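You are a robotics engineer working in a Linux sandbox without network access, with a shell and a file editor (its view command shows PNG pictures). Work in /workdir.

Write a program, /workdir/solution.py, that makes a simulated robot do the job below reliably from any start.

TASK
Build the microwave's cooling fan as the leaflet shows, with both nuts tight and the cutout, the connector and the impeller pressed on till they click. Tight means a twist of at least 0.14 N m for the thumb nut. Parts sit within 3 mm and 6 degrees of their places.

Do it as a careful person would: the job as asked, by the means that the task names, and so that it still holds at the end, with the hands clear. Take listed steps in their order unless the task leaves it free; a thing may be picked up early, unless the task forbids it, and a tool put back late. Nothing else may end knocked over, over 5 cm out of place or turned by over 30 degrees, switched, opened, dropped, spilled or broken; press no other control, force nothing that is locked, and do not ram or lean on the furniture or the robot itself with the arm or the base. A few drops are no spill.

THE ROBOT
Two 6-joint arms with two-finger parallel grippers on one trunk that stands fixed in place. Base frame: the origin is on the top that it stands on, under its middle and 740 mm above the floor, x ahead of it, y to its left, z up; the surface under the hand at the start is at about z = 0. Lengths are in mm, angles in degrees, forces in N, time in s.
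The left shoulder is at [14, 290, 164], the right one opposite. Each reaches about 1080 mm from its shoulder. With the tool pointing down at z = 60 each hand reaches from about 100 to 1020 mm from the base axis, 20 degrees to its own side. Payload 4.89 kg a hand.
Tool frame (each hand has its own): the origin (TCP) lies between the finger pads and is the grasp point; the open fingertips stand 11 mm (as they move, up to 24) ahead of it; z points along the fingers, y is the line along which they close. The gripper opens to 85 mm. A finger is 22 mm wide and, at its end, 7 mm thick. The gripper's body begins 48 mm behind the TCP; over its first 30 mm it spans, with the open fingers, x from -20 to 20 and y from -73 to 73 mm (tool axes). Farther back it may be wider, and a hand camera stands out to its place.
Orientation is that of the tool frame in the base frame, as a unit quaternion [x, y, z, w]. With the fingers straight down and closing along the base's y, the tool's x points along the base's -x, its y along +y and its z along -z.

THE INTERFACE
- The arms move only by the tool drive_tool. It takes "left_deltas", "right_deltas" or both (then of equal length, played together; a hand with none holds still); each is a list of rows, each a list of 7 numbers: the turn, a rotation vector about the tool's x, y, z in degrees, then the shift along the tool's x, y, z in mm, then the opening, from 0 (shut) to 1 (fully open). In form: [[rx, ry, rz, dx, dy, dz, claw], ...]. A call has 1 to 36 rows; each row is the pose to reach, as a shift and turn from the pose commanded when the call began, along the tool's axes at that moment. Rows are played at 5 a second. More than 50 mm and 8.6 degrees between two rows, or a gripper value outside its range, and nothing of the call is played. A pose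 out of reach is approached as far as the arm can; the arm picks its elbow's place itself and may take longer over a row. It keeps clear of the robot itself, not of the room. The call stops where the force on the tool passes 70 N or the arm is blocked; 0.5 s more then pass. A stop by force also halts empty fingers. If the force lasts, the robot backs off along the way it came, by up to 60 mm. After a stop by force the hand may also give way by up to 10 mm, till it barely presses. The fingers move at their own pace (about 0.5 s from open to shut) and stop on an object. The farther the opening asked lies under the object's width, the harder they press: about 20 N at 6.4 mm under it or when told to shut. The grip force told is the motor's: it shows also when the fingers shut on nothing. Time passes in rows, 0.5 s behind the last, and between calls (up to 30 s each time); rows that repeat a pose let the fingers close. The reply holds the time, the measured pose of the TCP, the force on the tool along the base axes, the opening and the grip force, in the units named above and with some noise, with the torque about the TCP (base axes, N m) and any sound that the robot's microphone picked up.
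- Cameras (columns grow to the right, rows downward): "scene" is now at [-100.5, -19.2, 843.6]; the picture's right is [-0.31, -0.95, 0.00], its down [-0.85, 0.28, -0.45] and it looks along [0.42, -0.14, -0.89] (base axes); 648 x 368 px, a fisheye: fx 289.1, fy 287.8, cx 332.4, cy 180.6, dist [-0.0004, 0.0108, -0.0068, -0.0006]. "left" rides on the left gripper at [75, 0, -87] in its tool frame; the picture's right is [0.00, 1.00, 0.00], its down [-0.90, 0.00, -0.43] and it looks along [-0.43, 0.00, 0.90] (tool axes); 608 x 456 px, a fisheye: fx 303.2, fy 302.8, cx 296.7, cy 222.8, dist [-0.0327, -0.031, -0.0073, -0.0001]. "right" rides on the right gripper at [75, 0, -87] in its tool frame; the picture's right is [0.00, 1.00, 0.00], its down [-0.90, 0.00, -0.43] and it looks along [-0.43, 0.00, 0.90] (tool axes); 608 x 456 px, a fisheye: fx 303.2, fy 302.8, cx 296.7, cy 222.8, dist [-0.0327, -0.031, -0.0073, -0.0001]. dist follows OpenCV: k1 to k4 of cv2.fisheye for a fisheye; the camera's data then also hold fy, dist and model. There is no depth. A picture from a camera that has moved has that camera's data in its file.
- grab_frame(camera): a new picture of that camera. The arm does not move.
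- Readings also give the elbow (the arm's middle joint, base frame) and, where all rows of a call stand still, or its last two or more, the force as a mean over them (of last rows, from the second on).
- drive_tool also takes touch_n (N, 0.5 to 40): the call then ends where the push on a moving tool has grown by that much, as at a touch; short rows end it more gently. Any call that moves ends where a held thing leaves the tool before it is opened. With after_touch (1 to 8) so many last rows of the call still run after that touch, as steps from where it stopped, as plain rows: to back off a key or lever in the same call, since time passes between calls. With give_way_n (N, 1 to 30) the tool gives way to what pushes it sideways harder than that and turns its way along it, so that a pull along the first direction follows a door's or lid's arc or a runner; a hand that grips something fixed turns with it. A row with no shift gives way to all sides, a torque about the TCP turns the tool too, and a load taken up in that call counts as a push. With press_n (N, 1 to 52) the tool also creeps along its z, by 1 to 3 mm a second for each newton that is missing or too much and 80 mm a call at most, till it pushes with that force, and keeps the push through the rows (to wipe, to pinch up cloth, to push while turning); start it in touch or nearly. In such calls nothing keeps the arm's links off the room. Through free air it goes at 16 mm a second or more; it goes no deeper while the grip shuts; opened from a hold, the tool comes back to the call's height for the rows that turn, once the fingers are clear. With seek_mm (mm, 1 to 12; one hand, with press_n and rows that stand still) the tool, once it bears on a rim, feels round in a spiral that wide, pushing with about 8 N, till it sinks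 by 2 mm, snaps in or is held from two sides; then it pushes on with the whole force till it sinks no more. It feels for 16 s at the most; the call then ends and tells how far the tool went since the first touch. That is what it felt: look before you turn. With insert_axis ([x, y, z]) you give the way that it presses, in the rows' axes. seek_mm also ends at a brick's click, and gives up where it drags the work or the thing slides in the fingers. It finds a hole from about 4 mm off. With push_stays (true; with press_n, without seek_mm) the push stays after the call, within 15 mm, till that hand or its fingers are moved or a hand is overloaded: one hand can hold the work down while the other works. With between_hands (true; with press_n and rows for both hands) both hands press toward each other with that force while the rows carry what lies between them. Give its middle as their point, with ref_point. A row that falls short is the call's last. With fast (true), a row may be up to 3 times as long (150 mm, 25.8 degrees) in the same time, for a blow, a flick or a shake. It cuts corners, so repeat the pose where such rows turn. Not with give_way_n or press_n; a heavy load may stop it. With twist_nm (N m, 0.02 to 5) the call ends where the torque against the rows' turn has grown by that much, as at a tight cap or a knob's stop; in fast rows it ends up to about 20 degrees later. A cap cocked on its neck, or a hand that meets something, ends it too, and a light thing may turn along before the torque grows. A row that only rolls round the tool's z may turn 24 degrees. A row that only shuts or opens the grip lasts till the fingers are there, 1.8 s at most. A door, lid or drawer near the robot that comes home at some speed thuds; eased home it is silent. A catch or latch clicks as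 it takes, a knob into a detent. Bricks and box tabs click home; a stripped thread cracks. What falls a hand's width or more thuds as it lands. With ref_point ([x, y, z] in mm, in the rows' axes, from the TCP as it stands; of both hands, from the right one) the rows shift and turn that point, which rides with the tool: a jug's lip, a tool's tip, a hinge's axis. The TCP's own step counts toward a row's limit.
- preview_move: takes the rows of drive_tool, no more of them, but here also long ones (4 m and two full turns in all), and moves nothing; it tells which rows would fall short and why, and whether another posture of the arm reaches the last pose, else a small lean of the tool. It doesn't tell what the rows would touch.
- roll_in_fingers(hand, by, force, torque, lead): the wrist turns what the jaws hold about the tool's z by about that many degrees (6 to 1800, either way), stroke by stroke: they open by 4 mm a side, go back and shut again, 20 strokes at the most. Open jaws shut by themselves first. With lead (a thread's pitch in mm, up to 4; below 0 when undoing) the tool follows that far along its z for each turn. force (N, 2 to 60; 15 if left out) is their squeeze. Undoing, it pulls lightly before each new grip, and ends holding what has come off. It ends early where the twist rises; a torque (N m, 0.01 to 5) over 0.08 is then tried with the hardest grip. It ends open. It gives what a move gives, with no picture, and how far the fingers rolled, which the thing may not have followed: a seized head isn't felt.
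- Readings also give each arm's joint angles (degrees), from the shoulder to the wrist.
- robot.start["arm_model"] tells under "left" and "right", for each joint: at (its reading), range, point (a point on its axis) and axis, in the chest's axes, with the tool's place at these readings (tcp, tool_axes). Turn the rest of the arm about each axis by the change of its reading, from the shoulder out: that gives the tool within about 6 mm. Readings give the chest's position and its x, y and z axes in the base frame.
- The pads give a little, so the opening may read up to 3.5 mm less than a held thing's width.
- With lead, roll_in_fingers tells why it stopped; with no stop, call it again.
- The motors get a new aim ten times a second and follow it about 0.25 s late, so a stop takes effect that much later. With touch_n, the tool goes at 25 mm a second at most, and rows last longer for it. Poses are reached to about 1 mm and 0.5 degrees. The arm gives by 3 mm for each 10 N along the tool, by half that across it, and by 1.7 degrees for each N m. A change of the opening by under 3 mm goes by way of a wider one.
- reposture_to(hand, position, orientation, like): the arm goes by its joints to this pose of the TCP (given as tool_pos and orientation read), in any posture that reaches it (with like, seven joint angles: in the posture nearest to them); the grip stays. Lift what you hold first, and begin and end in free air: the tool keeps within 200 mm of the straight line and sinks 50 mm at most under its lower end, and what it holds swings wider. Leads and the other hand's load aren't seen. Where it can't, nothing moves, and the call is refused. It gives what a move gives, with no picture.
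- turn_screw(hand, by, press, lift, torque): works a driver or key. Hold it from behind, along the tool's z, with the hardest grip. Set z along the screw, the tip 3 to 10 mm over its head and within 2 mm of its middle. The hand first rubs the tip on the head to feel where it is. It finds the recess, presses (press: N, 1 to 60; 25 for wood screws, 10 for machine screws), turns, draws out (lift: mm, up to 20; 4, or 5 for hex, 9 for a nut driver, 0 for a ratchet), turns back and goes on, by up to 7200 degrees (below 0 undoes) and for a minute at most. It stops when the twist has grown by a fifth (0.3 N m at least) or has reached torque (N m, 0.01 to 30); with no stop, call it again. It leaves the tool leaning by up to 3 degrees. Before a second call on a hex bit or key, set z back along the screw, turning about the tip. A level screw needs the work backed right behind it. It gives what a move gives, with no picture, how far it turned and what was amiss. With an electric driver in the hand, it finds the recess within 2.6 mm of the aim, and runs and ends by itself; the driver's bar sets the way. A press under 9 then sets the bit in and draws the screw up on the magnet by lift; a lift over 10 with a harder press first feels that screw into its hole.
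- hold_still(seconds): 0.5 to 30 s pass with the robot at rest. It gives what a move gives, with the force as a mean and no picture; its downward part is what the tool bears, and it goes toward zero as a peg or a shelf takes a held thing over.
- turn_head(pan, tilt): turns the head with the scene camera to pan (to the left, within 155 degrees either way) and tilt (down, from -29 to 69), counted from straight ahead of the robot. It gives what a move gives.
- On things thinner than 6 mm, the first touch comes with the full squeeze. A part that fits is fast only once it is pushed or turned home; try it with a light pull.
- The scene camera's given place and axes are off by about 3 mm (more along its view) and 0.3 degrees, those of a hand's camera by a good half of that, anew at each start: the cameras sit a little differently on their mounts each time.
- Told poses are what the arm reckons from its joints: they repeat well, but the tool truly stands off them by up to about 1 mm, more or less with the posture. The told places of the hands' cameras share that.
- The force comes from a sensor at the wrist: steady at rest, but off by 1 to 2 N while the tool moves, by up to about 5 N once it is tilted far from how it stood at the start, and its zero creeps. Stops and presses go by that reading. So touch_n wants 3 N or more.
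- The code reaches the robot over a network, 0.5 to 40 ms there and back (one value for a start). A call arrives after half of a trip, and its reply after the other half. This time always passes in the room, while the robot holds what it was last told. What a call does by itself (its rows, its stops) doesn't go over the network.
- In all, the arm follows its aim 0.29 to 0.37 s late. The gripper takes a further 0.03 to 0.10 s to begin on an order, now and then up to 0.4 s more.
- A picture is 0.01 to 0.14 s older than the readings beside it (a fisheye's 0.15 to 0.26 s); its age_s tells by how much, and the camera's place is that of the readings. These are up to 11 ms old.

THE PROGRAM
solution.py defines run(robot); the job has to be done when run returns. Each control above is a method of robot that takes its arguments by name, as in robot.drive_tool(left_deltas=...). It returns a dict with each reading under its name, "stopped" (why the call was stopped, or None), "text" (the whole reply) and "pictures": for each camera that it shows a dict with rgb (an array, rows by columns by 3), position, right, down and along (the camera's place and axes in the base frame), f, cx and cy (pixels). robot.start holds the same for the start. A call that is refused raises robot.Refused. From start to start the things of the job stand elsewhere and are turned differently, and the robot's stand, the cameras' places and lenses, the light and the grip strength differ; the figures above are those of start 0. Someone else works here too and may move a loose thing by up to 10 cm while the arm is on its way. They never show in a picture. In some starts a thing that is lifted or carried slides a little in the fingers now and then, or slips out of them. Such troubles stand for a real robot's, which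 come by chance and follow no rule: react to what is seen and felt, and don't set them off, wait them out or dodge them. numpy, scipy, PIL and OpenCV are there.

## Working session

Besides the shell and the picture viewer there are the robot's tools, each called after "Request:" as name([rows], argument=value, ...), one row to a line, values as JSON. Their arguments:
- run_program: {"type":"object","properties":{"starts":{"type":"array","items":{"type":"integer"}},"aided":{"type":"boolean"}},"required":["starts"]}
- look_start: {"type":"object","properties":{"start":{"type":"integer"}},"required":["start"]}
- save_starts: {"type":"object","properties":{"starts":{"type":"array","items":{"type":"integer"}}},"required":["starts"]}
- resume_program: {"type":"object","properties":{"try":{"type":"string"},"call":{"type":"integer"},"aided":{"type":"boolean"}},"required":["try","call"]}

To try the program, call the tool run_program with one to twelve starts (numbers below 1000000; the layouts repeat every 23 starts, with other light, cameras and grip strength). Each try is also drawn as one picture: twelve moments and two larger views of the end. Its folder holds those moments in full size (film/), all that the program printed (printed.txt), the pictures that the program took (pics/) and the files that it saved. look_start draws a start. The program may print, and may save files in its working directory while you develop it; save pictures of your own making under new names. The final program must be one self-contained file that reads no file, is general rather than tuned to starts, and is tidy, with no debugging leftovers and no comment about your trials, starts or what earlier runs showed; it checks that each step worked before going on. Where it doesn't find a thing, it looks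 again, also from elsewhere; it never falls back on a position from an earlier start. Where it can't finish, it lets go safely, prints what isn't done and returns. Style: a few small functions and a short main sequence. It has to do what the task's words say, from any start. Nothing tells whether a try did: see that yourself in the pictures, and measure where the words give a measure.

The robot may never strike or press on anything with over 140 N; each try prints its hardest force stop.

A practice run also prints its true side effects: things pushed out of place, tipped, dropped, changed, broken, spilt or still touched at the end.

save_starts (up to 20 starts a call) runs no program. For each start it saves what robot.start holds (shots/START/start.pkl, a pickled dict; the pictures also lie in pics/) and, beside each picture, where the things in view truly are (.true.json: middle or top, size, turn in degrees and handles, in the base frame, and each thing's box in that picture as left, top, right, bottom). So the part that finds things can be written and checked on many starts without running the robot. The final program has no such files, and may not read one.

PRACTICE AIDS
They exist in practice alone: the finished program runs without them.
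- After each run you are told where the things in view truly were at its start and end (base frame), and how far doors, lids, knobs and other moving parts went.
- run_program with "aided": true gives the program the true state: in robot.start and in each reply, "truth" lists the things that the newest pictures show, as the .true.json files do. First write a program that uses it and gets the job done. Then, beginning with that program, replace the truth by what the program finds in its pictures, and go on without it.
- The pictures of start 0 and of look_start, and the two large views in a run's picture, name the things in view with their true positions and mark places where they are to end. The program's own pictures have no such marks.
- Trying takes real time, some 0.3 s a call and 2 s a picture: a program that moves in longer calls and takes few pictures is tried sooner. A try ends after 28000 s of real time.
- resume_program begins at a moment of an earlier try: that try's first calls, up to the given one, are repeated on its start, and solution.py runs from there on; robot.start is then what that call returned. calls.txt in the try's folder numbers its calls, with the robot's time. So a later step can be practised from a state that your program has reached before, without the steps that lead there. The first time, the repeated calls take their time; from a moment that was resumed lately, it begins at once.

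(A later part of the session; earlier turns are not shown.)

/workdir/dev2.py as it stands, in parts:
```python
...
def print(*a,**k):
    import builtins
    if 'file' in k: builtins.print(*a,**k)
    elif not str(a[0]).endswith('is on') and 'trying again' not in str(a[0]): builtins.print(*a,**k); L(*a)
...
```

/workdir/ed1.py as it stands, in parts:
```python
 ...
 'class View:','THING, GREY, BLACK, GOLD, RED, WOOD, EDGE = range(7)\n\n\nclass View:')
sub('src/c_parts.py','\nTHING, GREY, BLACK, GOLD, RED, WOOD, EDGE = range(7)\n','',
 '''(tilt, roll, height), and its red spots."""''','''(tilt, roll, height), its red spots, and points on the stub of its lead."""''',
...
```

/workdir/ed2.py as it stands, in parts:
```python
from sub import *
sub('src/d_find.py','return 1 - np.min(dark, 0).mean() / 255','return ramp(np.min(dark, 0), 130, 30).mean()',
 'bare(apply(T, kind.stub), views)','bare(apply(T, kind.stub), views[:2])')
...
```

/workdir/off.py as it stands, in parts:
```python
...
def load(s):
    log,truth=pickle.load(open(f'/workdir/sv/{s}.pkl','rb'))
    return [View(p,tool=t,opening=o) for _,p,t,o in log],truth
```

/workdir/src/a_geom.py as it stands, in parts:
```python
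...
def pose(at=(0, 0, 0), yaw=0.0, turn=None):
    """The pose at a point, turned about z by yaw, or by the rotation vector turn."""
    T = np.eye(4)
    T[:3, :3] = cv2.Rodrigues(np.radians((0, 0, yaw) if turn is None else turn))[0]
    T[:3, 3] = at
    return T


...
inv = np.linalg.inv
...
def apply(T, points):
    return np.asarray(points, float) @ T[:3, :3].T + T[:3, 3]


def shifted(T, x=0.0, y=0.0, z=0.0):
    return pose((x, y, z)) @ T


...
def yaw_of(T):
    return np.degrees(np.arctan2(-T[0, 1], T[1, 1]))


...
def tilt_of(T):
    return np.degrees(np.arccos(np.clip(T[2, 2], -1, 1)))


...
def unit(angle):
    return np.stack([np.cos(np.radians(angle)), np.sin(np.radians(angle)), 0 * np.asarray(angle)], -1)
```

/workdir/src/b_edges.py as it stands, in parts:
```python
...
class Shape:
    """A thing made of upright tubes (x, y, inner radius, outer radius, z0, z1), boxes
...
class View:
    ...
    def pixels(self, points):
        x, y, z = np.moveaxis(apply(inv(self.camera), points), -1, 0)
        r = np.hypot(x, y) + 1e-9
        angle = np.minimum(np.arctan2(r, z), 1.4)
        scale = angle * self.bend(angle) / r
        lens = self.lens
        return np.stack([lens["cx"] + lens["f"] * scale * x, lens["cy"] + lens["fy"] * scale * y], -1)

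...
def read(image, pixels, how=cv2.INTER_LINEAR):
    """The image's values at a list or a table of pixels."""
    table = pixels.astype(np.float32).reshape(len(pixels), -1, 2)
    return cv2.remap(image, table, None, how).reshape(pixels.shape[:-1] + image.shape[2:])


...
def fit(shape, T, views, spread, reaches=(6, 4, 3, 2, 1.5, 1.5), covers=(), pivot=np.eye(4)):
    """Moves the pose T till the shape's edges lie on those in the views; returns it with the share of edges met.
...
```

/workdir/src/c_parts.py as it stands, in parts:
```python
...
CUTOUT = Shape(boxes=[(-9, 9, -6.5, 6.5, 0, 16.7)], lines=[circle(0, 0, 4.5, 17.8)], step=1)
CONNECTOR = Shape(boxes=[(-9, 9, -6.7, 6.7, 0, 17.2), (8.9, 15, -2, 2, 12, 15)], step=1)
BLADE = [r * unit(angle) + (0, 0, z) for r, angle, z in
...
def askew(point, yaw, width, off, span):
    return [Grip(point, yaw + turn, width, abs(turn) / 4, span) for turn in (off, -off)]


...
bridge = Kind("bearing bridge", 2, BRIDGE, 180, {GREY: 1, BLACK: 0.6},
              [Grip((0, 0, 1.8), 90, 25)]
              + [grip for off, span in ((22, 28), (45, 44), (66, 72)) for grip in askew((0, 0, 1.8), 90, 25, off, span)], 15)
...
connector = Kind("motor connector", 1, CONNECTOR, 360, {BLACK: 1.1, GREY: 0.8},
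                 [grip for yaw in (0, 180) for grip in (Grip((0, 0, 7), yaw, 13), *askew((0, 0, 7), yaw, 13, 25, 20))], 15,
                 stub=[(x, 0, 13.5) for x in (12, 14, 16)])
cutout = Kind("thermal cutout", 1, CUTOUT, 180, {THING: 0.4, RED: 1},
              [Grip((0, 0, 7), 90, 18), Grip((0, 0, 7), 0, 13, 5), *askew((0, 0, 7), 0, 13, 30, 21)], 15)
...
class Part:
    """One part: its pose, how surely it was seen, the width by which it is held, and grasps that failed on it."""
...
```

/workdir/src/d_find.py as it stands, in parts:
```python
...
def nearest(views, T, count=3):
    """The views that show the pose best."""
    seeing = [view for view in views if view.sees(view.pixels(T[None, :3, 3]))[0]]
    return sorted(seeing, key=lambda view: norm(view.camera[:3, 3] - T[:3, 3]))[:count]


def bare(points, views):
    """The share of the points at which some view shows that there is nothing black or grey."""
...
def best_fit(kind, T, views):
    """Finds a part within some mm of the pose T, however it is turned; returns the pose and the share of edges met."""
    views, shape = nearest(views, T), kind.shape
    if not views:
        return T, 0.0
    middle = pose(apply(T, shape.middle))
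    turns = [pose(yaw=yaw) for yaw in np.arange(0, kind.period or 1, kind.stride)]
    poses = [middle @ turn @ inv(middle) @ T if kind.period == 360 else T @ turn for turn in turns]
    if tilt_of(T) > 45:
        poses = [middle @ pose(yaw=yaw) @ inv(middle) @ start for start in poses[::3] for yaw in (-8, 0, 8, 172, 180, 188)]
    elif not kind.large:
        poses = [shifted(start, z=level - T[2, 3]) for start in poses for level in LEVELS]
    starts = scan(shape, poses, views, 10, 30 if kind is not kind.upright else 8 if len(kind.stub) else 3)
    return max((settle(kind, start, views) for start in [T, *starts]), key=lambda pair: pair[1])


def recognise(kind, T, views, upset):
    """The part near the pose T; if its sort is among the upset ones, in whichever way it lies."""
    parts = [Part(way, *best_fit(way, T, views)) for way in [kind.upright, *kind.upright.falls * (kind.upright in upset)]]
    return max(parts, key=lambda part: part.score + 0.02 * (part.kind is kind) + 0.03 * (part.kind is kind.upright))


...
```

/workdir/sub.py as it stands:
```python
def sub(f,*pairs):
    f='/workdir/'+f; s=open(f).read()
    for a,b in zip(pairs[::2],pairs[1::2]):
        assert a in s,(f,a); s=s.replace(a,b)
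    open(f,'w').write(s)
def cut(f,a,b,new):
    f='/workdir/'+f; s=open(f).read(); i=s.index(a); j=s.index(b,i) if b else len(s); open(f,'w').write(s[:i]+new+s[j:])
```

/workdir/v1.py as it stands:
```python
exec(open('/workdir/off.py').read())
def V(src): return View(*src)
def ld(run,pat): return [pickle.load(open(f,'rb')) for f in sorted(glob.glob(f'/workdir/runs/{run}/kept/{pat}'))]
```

```bash
cd /workdir; cat > ed3.py <<'E'
from sub import *
sub('src/c_parts.py','*askew((0, 0, 7), yaw, 13, 25, 20))], 15,','*askew((0, 0, 7), yaw, 13, 25, 20))], 30,')
sub('src/d_find.py',
'''def recognise(kind, T, views, upset):
    """The part near the pose T; if its sort is among the upset ones, in whichever way it lies."""
    parts = [Part(way, *best_fit(way, T, views)) for way in [kind.upright, *kind.upright.falls * (kind.upright in upset)]]
    return max(parts, key=lambda part: part.score + 0.02 * (part.kind is kind) + 0.03 * (part.kind is kind.upright))
''','''def propped(part, views):
    """The part as it would stand best if its lead kept it tilted."""
    shape, middle, parts = part.kind.shape, pose(part.middle), []
    for turn in [(0, 0, 0), *20 * unit(np.arange(0, 360, 60))]:
        T = middle @ pose(turn=turn) @ inv(middle) @ part.T
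        T = shifted(T, z=part.T[2, 3] - apply(T, shape.points)[:, 2].min())
        T, share = fit(shape, T, views, (4, 4, 2, 10, 10, 10), (9, 6, 4, 3, 2, 1.5, 1.5), pivot=pose(shape.middle))
        afloat = abs(apply(T, shape.points)[:, 2].min() - part.T[2, 3])
        parts.append(Part(part.kind, T, share - 0.25 * bare(apply(T, part.kind.stub), views) - 0.02 * afloat - 0.08))
    return max(parts, key=lambda part: part.score)


def recognise(kind, T, views, upset):
    """The part near the pose T; if its sort is among the upset ones, in whichever way it lies."""
    usual = kind.upright
    parts = [Part(way, *best_fit(way, T, views)) for way in [usual, *usual.falls * (usual in upset)]]
    if usual in upset and len(usual.stub) and max(part.score for part in parts) > 0.25:
        parts += [propped(part, nearest(views, T, 2)) for part in parts]
    return max(parts, key=lambda part: part.score + 0.02 * (part.kind is kind) + 0.03 * (part.kind is usual))
''',
'''    if tilt_of(T) > 45:
        poses = [middle @ pose(yaw=yaw)''','''    if tilt_of(T) > 45 and not kind.falls:
        poses = [middle @ pose(yaw=yaw)''' if 0 else '''    if tilt_of(T) > 45:
        poses = [middle @ pose(yaw=yaw)''')
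E
python3 ed3.py; cat e12.py | head -40
cat > e21.py <<'E'
exec(open('v1.py').read())
cv2.setNumThreads(1)
for f in sorted(glob.glob('runs/030_start20/kept/*seen.pkl')+glob.glob('runs/027_start11/kept/*seen.pkl')+glob.glob('runs/030_start[13]?/kept/*seen.pkl')):
    src,name,T0,truth=pickle.load(open(f,'rb'))
    if name!=connector.name: continue
    c=[t for t in truth if t['name']==name]
    views=[V(s) for s in src]; t0=time.time()
    T0=pose(T0[:3,3]*(1,1,0),yaw_of(T0))
    p=recognise(connector,T0,views,{connector}); k=p.kind; S=p.T@(k.shape.T if k is not connector else np.eye(4))
    print(f[5:16],f[-13:-9],(connector.falls.index(k) if k is not connector else '-'),'%.2f'%p.score,'lean %.0f tilt %.0f'%(tilt_of(p.T),tilt_of(S)),c and (c[0]['tilt'],(c[0]['centre']-apply(S,(0,0,8.6))).round(1)),'%.0fs'%(time.time()-t0))
E
OMP_NUM_THREADS=1 python3 e21.py | head -50
```

```text
exec(open('/workdir/e9.py').read().split("if __name__")[0])
st=pickle.load(open('shots/0/start.pkl','rb'))
class R: start=st
for s in sys.argv[1:]:
    if os.path.exists(f'ds/b{s}.pkl'): x=pickle.load(open(f'ds/b{s}.pkl','rb'))
    else:
        b,tr=one(s); x=(b.base,b.leaflet,b.covered,b.fixed,b.clutter,[(p.kind.name,p.T) for p in b.loose]); pickle.dump(x,open(f'ds/b{s}.pkl','wb'))
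    b=Bench(R); b.base,b.leaflet,b.covered,b.fixed,b.clutter=x[:5]; b.loose=[Part(BYNAME[n],T) for n,T in x[5]]; o=f'{s}:'
    Bench.use=lambda s,h:h; feasible=lambda p,r:True
    for step in STEPS:
        parts=[p for p in b.loose if p.kind is step.kind]
        if not parts: continue
        for p in b.loose:
            if step is STEPS[0] and gap_between(p,apply(b.base,STATOR.cloud))<16: o+=f' CLEAR {p.kind.name}'
        p=choose(b,parts,[b.base@pose(step.seat)],True); tag=''
        if not p:
            tag='ASIDE'; p=next(filter(None,(choose(b,[q],b.free_seats(q),False) for q in parts)),None)
        if not p: o+=f' NONE {step.name}{parts[0].middle.round()}'; b.loose.remove(parts[0])
        else:
            b.loose.remove(p.part); tl=lambda T:tilt_of(T@DOWN)
            if tag or p.cost>22 or tl(p.seat@p.hold)>20: o+=f' |{tag} {step.kind.name.split()[-1]}({p.pick[0,3]:.0f},{p.pick[1,3]:.0f}) c{p.cost:.0f} t{tl(p.pick):.0f}/{tl(p.seat@p.hold):.0f}'
        b.built.append(Part(step.kind,b.base@pose(step.seat)))
    print(o,flush=True)
027_start11 0536 1 0.80 lean 0 tilt 180 (0, array([-0.2,  0.7,  0.4])) 4s
027_start11 0556 1 0.46 lean 39 tilt 141 (44, array([-0.3,  1.1, -0.7])) 4s
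027_start11 0584 - 0.54 lean 6 tilt 6 (84, array([-0.5,  1. ,  0.2])) 4s
027_start11 0591 - 0.42 lean 8 tilt 8 (84, array([ 0. ,  1. , -1.3])) 4s
027_start11 0633 - 0.55 lean 8 tilt 8 (84, array([ 0. ,  0.9, -0.8])) 4s
027_start11 0651 - 0.51 lean 8 tilt 8 (84, array([-0.2,  0.7, -0.8])) 4s
027_start11 0669 1 0.56 lean 7 tilt 173 (85, array([-0.4,  1. , -0.2])) 4s
027_start11 0710 - 0.53 lean 8 tilt 8 (85, array([-0.3,  0.5, -0.5])) 4s
027_start11 0736 1 0.56 lean 0 tilt 180 (90, array([-0. , -0.1,  0.4])) 4s
027_start11 0754 - 0.52 lean 0 tilt 0 (90, array([-0.1, -0.3,  0.4])) 4s
027_start11 0815 - 0.54 lean 0 tilt 0 (90, array([-0.7,  0.1,  0.4])) 4s
030_start11 0608 1 0.77 lean 0 tilt 180 (0, array([0.1, 0.5, 0.4])) 4s
030_start13 0506 - 0.65 lean 0 tilt 0 (0, array([ 1.2, -0.6,  0.4])) 4s
030_start20 0458 - 0.68 lean 0 tilt 0 (0, array([-1.1, -0.8,  0.4])) 4s
030_start20 0486 1 0.61 lean 15 tilt 165 (17, array([-0.8, -0.3, -0.3])) 4s
030_start20 0526 - 0.36 lean 0 tilt 0 (151, array([-0.9, -5.9, -5.6])) 4s
030_start20 0533 - 0.33 lean 0 tilt 0 (151, array([ 6.1, -8.4,  4.4])) 4s
030_start20 0540 - 0.60 lean 29 tilt 29 (151, array([-0.2, -0.1,  0.6])) 4s
030_start20 0547 - 0.34 lean 0 tilt 0 (151, array([ 3.9, -7.4, -5.6])) 4s
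030_start20 0554 1 0.71 lean 27 tilt 153 (151, array([-0. , -0.4,  0.5])) 4s
030_start20 0561 - 0.34 lean 0 tilt 0 (151, array([ 0.1, -8.8,  4.4])) 4s
030_start20 0568 1 0.60 lean 28 tilt 152 (151, array([0.1, 0.4, 0.1])) 4s
030_start20 0575 3 0.38 lean 0 tilt 90 (151, array([ 3.5, -8.2,  6.3])) 4s
030_start20 0623 - 0.35 lean 0 tilt 0 (151, array([ 8.5, -7. ,  4.4])) 4s
030_start20 0630 - 0.35 lean 0 tilt 0 (151, array([ 4.6, -9.5,  4.4])) 4s
030_start20 0637 1 0.39 lean 21 tilt 159 (151, array([-0. ,  1.3,  1. ])) 4s
030_start20 0644 - 0.33 lean 26 tilt 26 (151, array([ 0.4, -0.1, -0. ])) 4s
030_start20 0651 - 0.34 lean 0 tilt 0 (151, array([ 6.1, -9.2,  4.4])) 4s
030_start20 0658 - 0.35 lean 0 tilt 0 (151, array([-1.9,  2.4,  4.4])) 4s
030_start20 0665 - 0.32 lean 0 tilt 0 (151, array([ 5.9, -6.5,  4.4])) 4s
030_start20 0672 - 0.35 lean 0 tilt 0 (151, array([ 5.4, -8.8,  4.4])) 4s
030_start20 0679 - 0.34 lean 0 tilt 0 (151, array([-2. ,  2.5,  4.4])) 4s
030_start20 0686 1 0.59 lean 28 tilt 152 (151, array([ 0.1, -0.1, -0.1])) 4s
030_start20 0693 2 0.36 lean 0 tilt 90 (151, array([ 4.5, -7.9,  6.3])) 4s
030_start20 0740 - 0.38 lean 23 tilt 23 (151, array([-0.2,  0.9, -0. ])) 4s
030_start20 0747 - 0.31 lean 0 tilt 0 (151, array([ 4.3, -6.1,  4.4])) 4s
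030_start20 0755 2 0.36 lean 0 tilt 90 (151, array([-1.5,  1.5,  6.3])) 4s
030_start20 0762 2 0.38 lean 0 tilt 90 (151, array([ 3.1, -6.9,  6.3])) 4s
030_start20 0770 - 0.31 lean 0 tilt 0 (151, array([  2.6, -10.8,   4.4])) 4s
030_start35 0469 - 0.62 lean 0 tilt 0 (0, array([-0.1, -0.6,  0.4])) 4s
```

```bash
cd /workdir; cat > ed4.py <<'E'
from sub import *
sub('src/c_parts.py','CONNECTOR = Shape(boxes=[(-9, 9, -6.7, 6.7, 0, 17.2), (8.9, 15, -2, 2, 12, 15)], step=1)',
'STUB = [(x, 0, 13.5) for x in (12, 14, 16)]\nCONNECTOR = Shape(boxes=[(-9, 9, -6.7, 6.7, 0, 17.2)], step=1, sheets=[STUB])',
'], 30,\n                 stub=[(x, 0, 13.5) for x in (12, 14, 16)])','], 30, stub=STUB)')
sub('src/d_find.py','''    return max(parts, key=lambda part: part.score + 0.02 * (part.kind is kind) + 0.03 * (part.kind is usual))
''','''    favour = 0.12 if len(usual.stub) else 0.03
    return max(parts, key=lambda part: part.score + 0.02 * (part.kind is kind) + favour * (part.kind is usual))
''')
E
python3 ed4.py; OMP_NUM_THREADS=1 python3 e21.py | sed 's/array//; s/_start//' | awk '{printf "%s%s",$0,(NR%2?" || ":"\n")}' | tr -s ' ' | head -24
python3 - <<'E'
import cv2,glob,numpy as np,pickle
exec(open('/workdir/v1.py').read())
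ims=[]
for f in ('runs/029_start45/kept/0207_seen.pkl','runs/029_start45/kept/0181_seen.pkl'):
    src,name,T0,truth=pickle.load(open(f,'rb')); vs=[V(s) for s in src]
    print([round(float(best_fit(k,T0,vs)[1]),2) for k in (bridge,bridge.falls[0])])
    for v in vs:
        c=v.pixels(T0[:3,3]); ims.append(cv2.resize(cv2.getRectSubPix(v.image.clip(0,255).astype(np.uint8),(200,200),tuple(map(float,c))),(300,300),interpolation=cv2.INTER_CUBIC)[::-1,::-1,::-1])
cv2.imwrite('v/w.png',np.hstack(ims))
E
```

```text
02711 0536 - 0.83 lean 0 tilt 0 (0, ([-0.2, 0.7, 0.4])) 4s || 02711 0556 - 0.34 lean 25 tilt 25 (44, ([ 1.6, 1.8, -0.1])) 4s
02711 0584 - 0.64 lean 6 tilt 6 (84, ([-0.5, 1. , 0.1])) 4s || 02711 0591 - 0.50 lean 8 tilt 8 (84, ([ 0. , 1. , -1.3])) 4s
02711 0633 - 0.64 lean 8 tilt 8 (84, ([-0.1, 0.9, -0.5])) 4s || 02711 0651 - 0.60 lean 8 tilt 8 (84, ([-0.2, 0.8, -0.9])) 3s
02711 0669 - 0.63 lean 7 tilt 7 (85, ([-0.4, 1. , -0.4])) 4s || 02711 0710 - 0.61 lean 8 tilt 8 (85, ([-0.3, 0.5, -0.4])) 4s
02711 0736 - 0.51 lean 1 tilt 1 (90, ([-0. , 0.1, -0. ])) 4s || 02711 0754 - 0.59 lean 0 tilt 0 (90, ([-0.1, -0.3, 0.4])) 3s
02711 0815 - 0.58 lean 0 tilt 0 (90, ([-0.7, 0.1, 0.4])) 4s || 03011 0608 - 0.81 lean 0 tilt 0 (0, ([0. , 0.5, 0.4])) 4s
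03013 0506 - 0.66 lean 0 tilt 0 (0, ([ 1.3, -0.7, 0.4])) 4s || 03020 0458 - 0.68 lean 0 tilt 0 (0, ([-1.1, -0.8, 0.4])) 4s
03020 0486 - 0.60 lean 15 tilt 15 (17, ([-0.8, -0.3, -0.2])) 4s || 03020 0526 - 0.42 lean 11 tilt 11 (151, ([-1.1, -1.2, -6.1])) 3s
03020 0533 - 0.34 lean 0 tilt 0 (151, ([ 6.2, -8.5, 4.4])) 4s || 03020 0540 - 0.62 lean 29 tilt 29 (151, ([-0.1, -0.1, 0.7])) 4s
03020 0547 - 0.35 lean 0 tilt 0 (151, ([ 3.9, -5.6, 4.4])) 4s || 03020 0554 1 0.71 lean 27 tilt 153 (151, ([-0. , -0.4, 0.5])) 4s
03020 0561 - 0.35 lean 0 tilt 0 (151, ([ 2.6, -9.3, 4.4])) 4s || 03020 0568 - 0.32 lean 0 tilt 0 (151, ([ 1.5, -0.6, -5.6])) 4s
03020 0575 - 0.35 lean 0 tilt 0 (151, ([ 3. , -9. , 4.4])) 4s || 03020 0623 - 0.37 lean 0 tilt 0 (151, ([ 3.9, -7. , -5.6])) 3s
03020 0630 - 0.39 lean 0 tilt 0 (151, ([ 7.3, -7.3, 4.4])) 3s || 03020 0637 - 0.31 lean 0 tilt 0 (151, ([-5.3, -2.1, 4.4])) 3s
03020 0644 - 0.32 lean 10 tilt 10 (151, ([-2.1, 3.1, -6.8])) 3s || 03020 0651 - 0.36 lean 0 tilt 0 (151, ([ 6.1, -9.2, 4.4])) 4s
03020 0658 - 0.41 lean 21 tilt 21 (151, ([-1.1, 0.6, -1.1])) 3s || 03020 0665 - 0.60 lean 27 tilt 27 (151, ([ 0.3, -0.1, -0. ])) 3s
03020 0672 - 0.38 lean 0 tilt 0 (151, ([ 6.6, -7.4, 4.4])) 3s || 03020 0679 - 0.37 lean 0 tilt 0 (151, ([-2. , 2.5, 4.4])) 3s
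03020 0686 - 0.59 lean 28 tilt 28 (151, ([ 0.1, -0.1, -0.1])) 3s || 03020 0693 - 0.34 lean 0 tilt 0 (151, ([ 3.7, -6.5, -5.6])) 3s
03020 0740 - 0.41 lean 22 tilt 22 (151, ([-0.5, 0.4, -0.8])) 3s || 03020 0747 - 0.35 lean 0 tilt 0 (151, ([ 3.8, -6.5, 4.4])) 3s
03020 0755 - 0.40 lean 21 tilt 21 (151, ([-0.7, 0.2, -1.2])) 3s || 03020 0762 - 0.35 lean 0 tilt 0 (151, ([ 4. , -6.3, 4.4])) 3s
03020 0770 - 0.30 lean 0 tilt 0 (151, ([ 2.5, -10.9, 4.4])) 3s || 03035 0469 - 0.66 lean 0 tilt 0 (0, ([-0.1, -0.6, 0.4])) 3s
[0.59, 0.49]
[0.69, 0.49]
```

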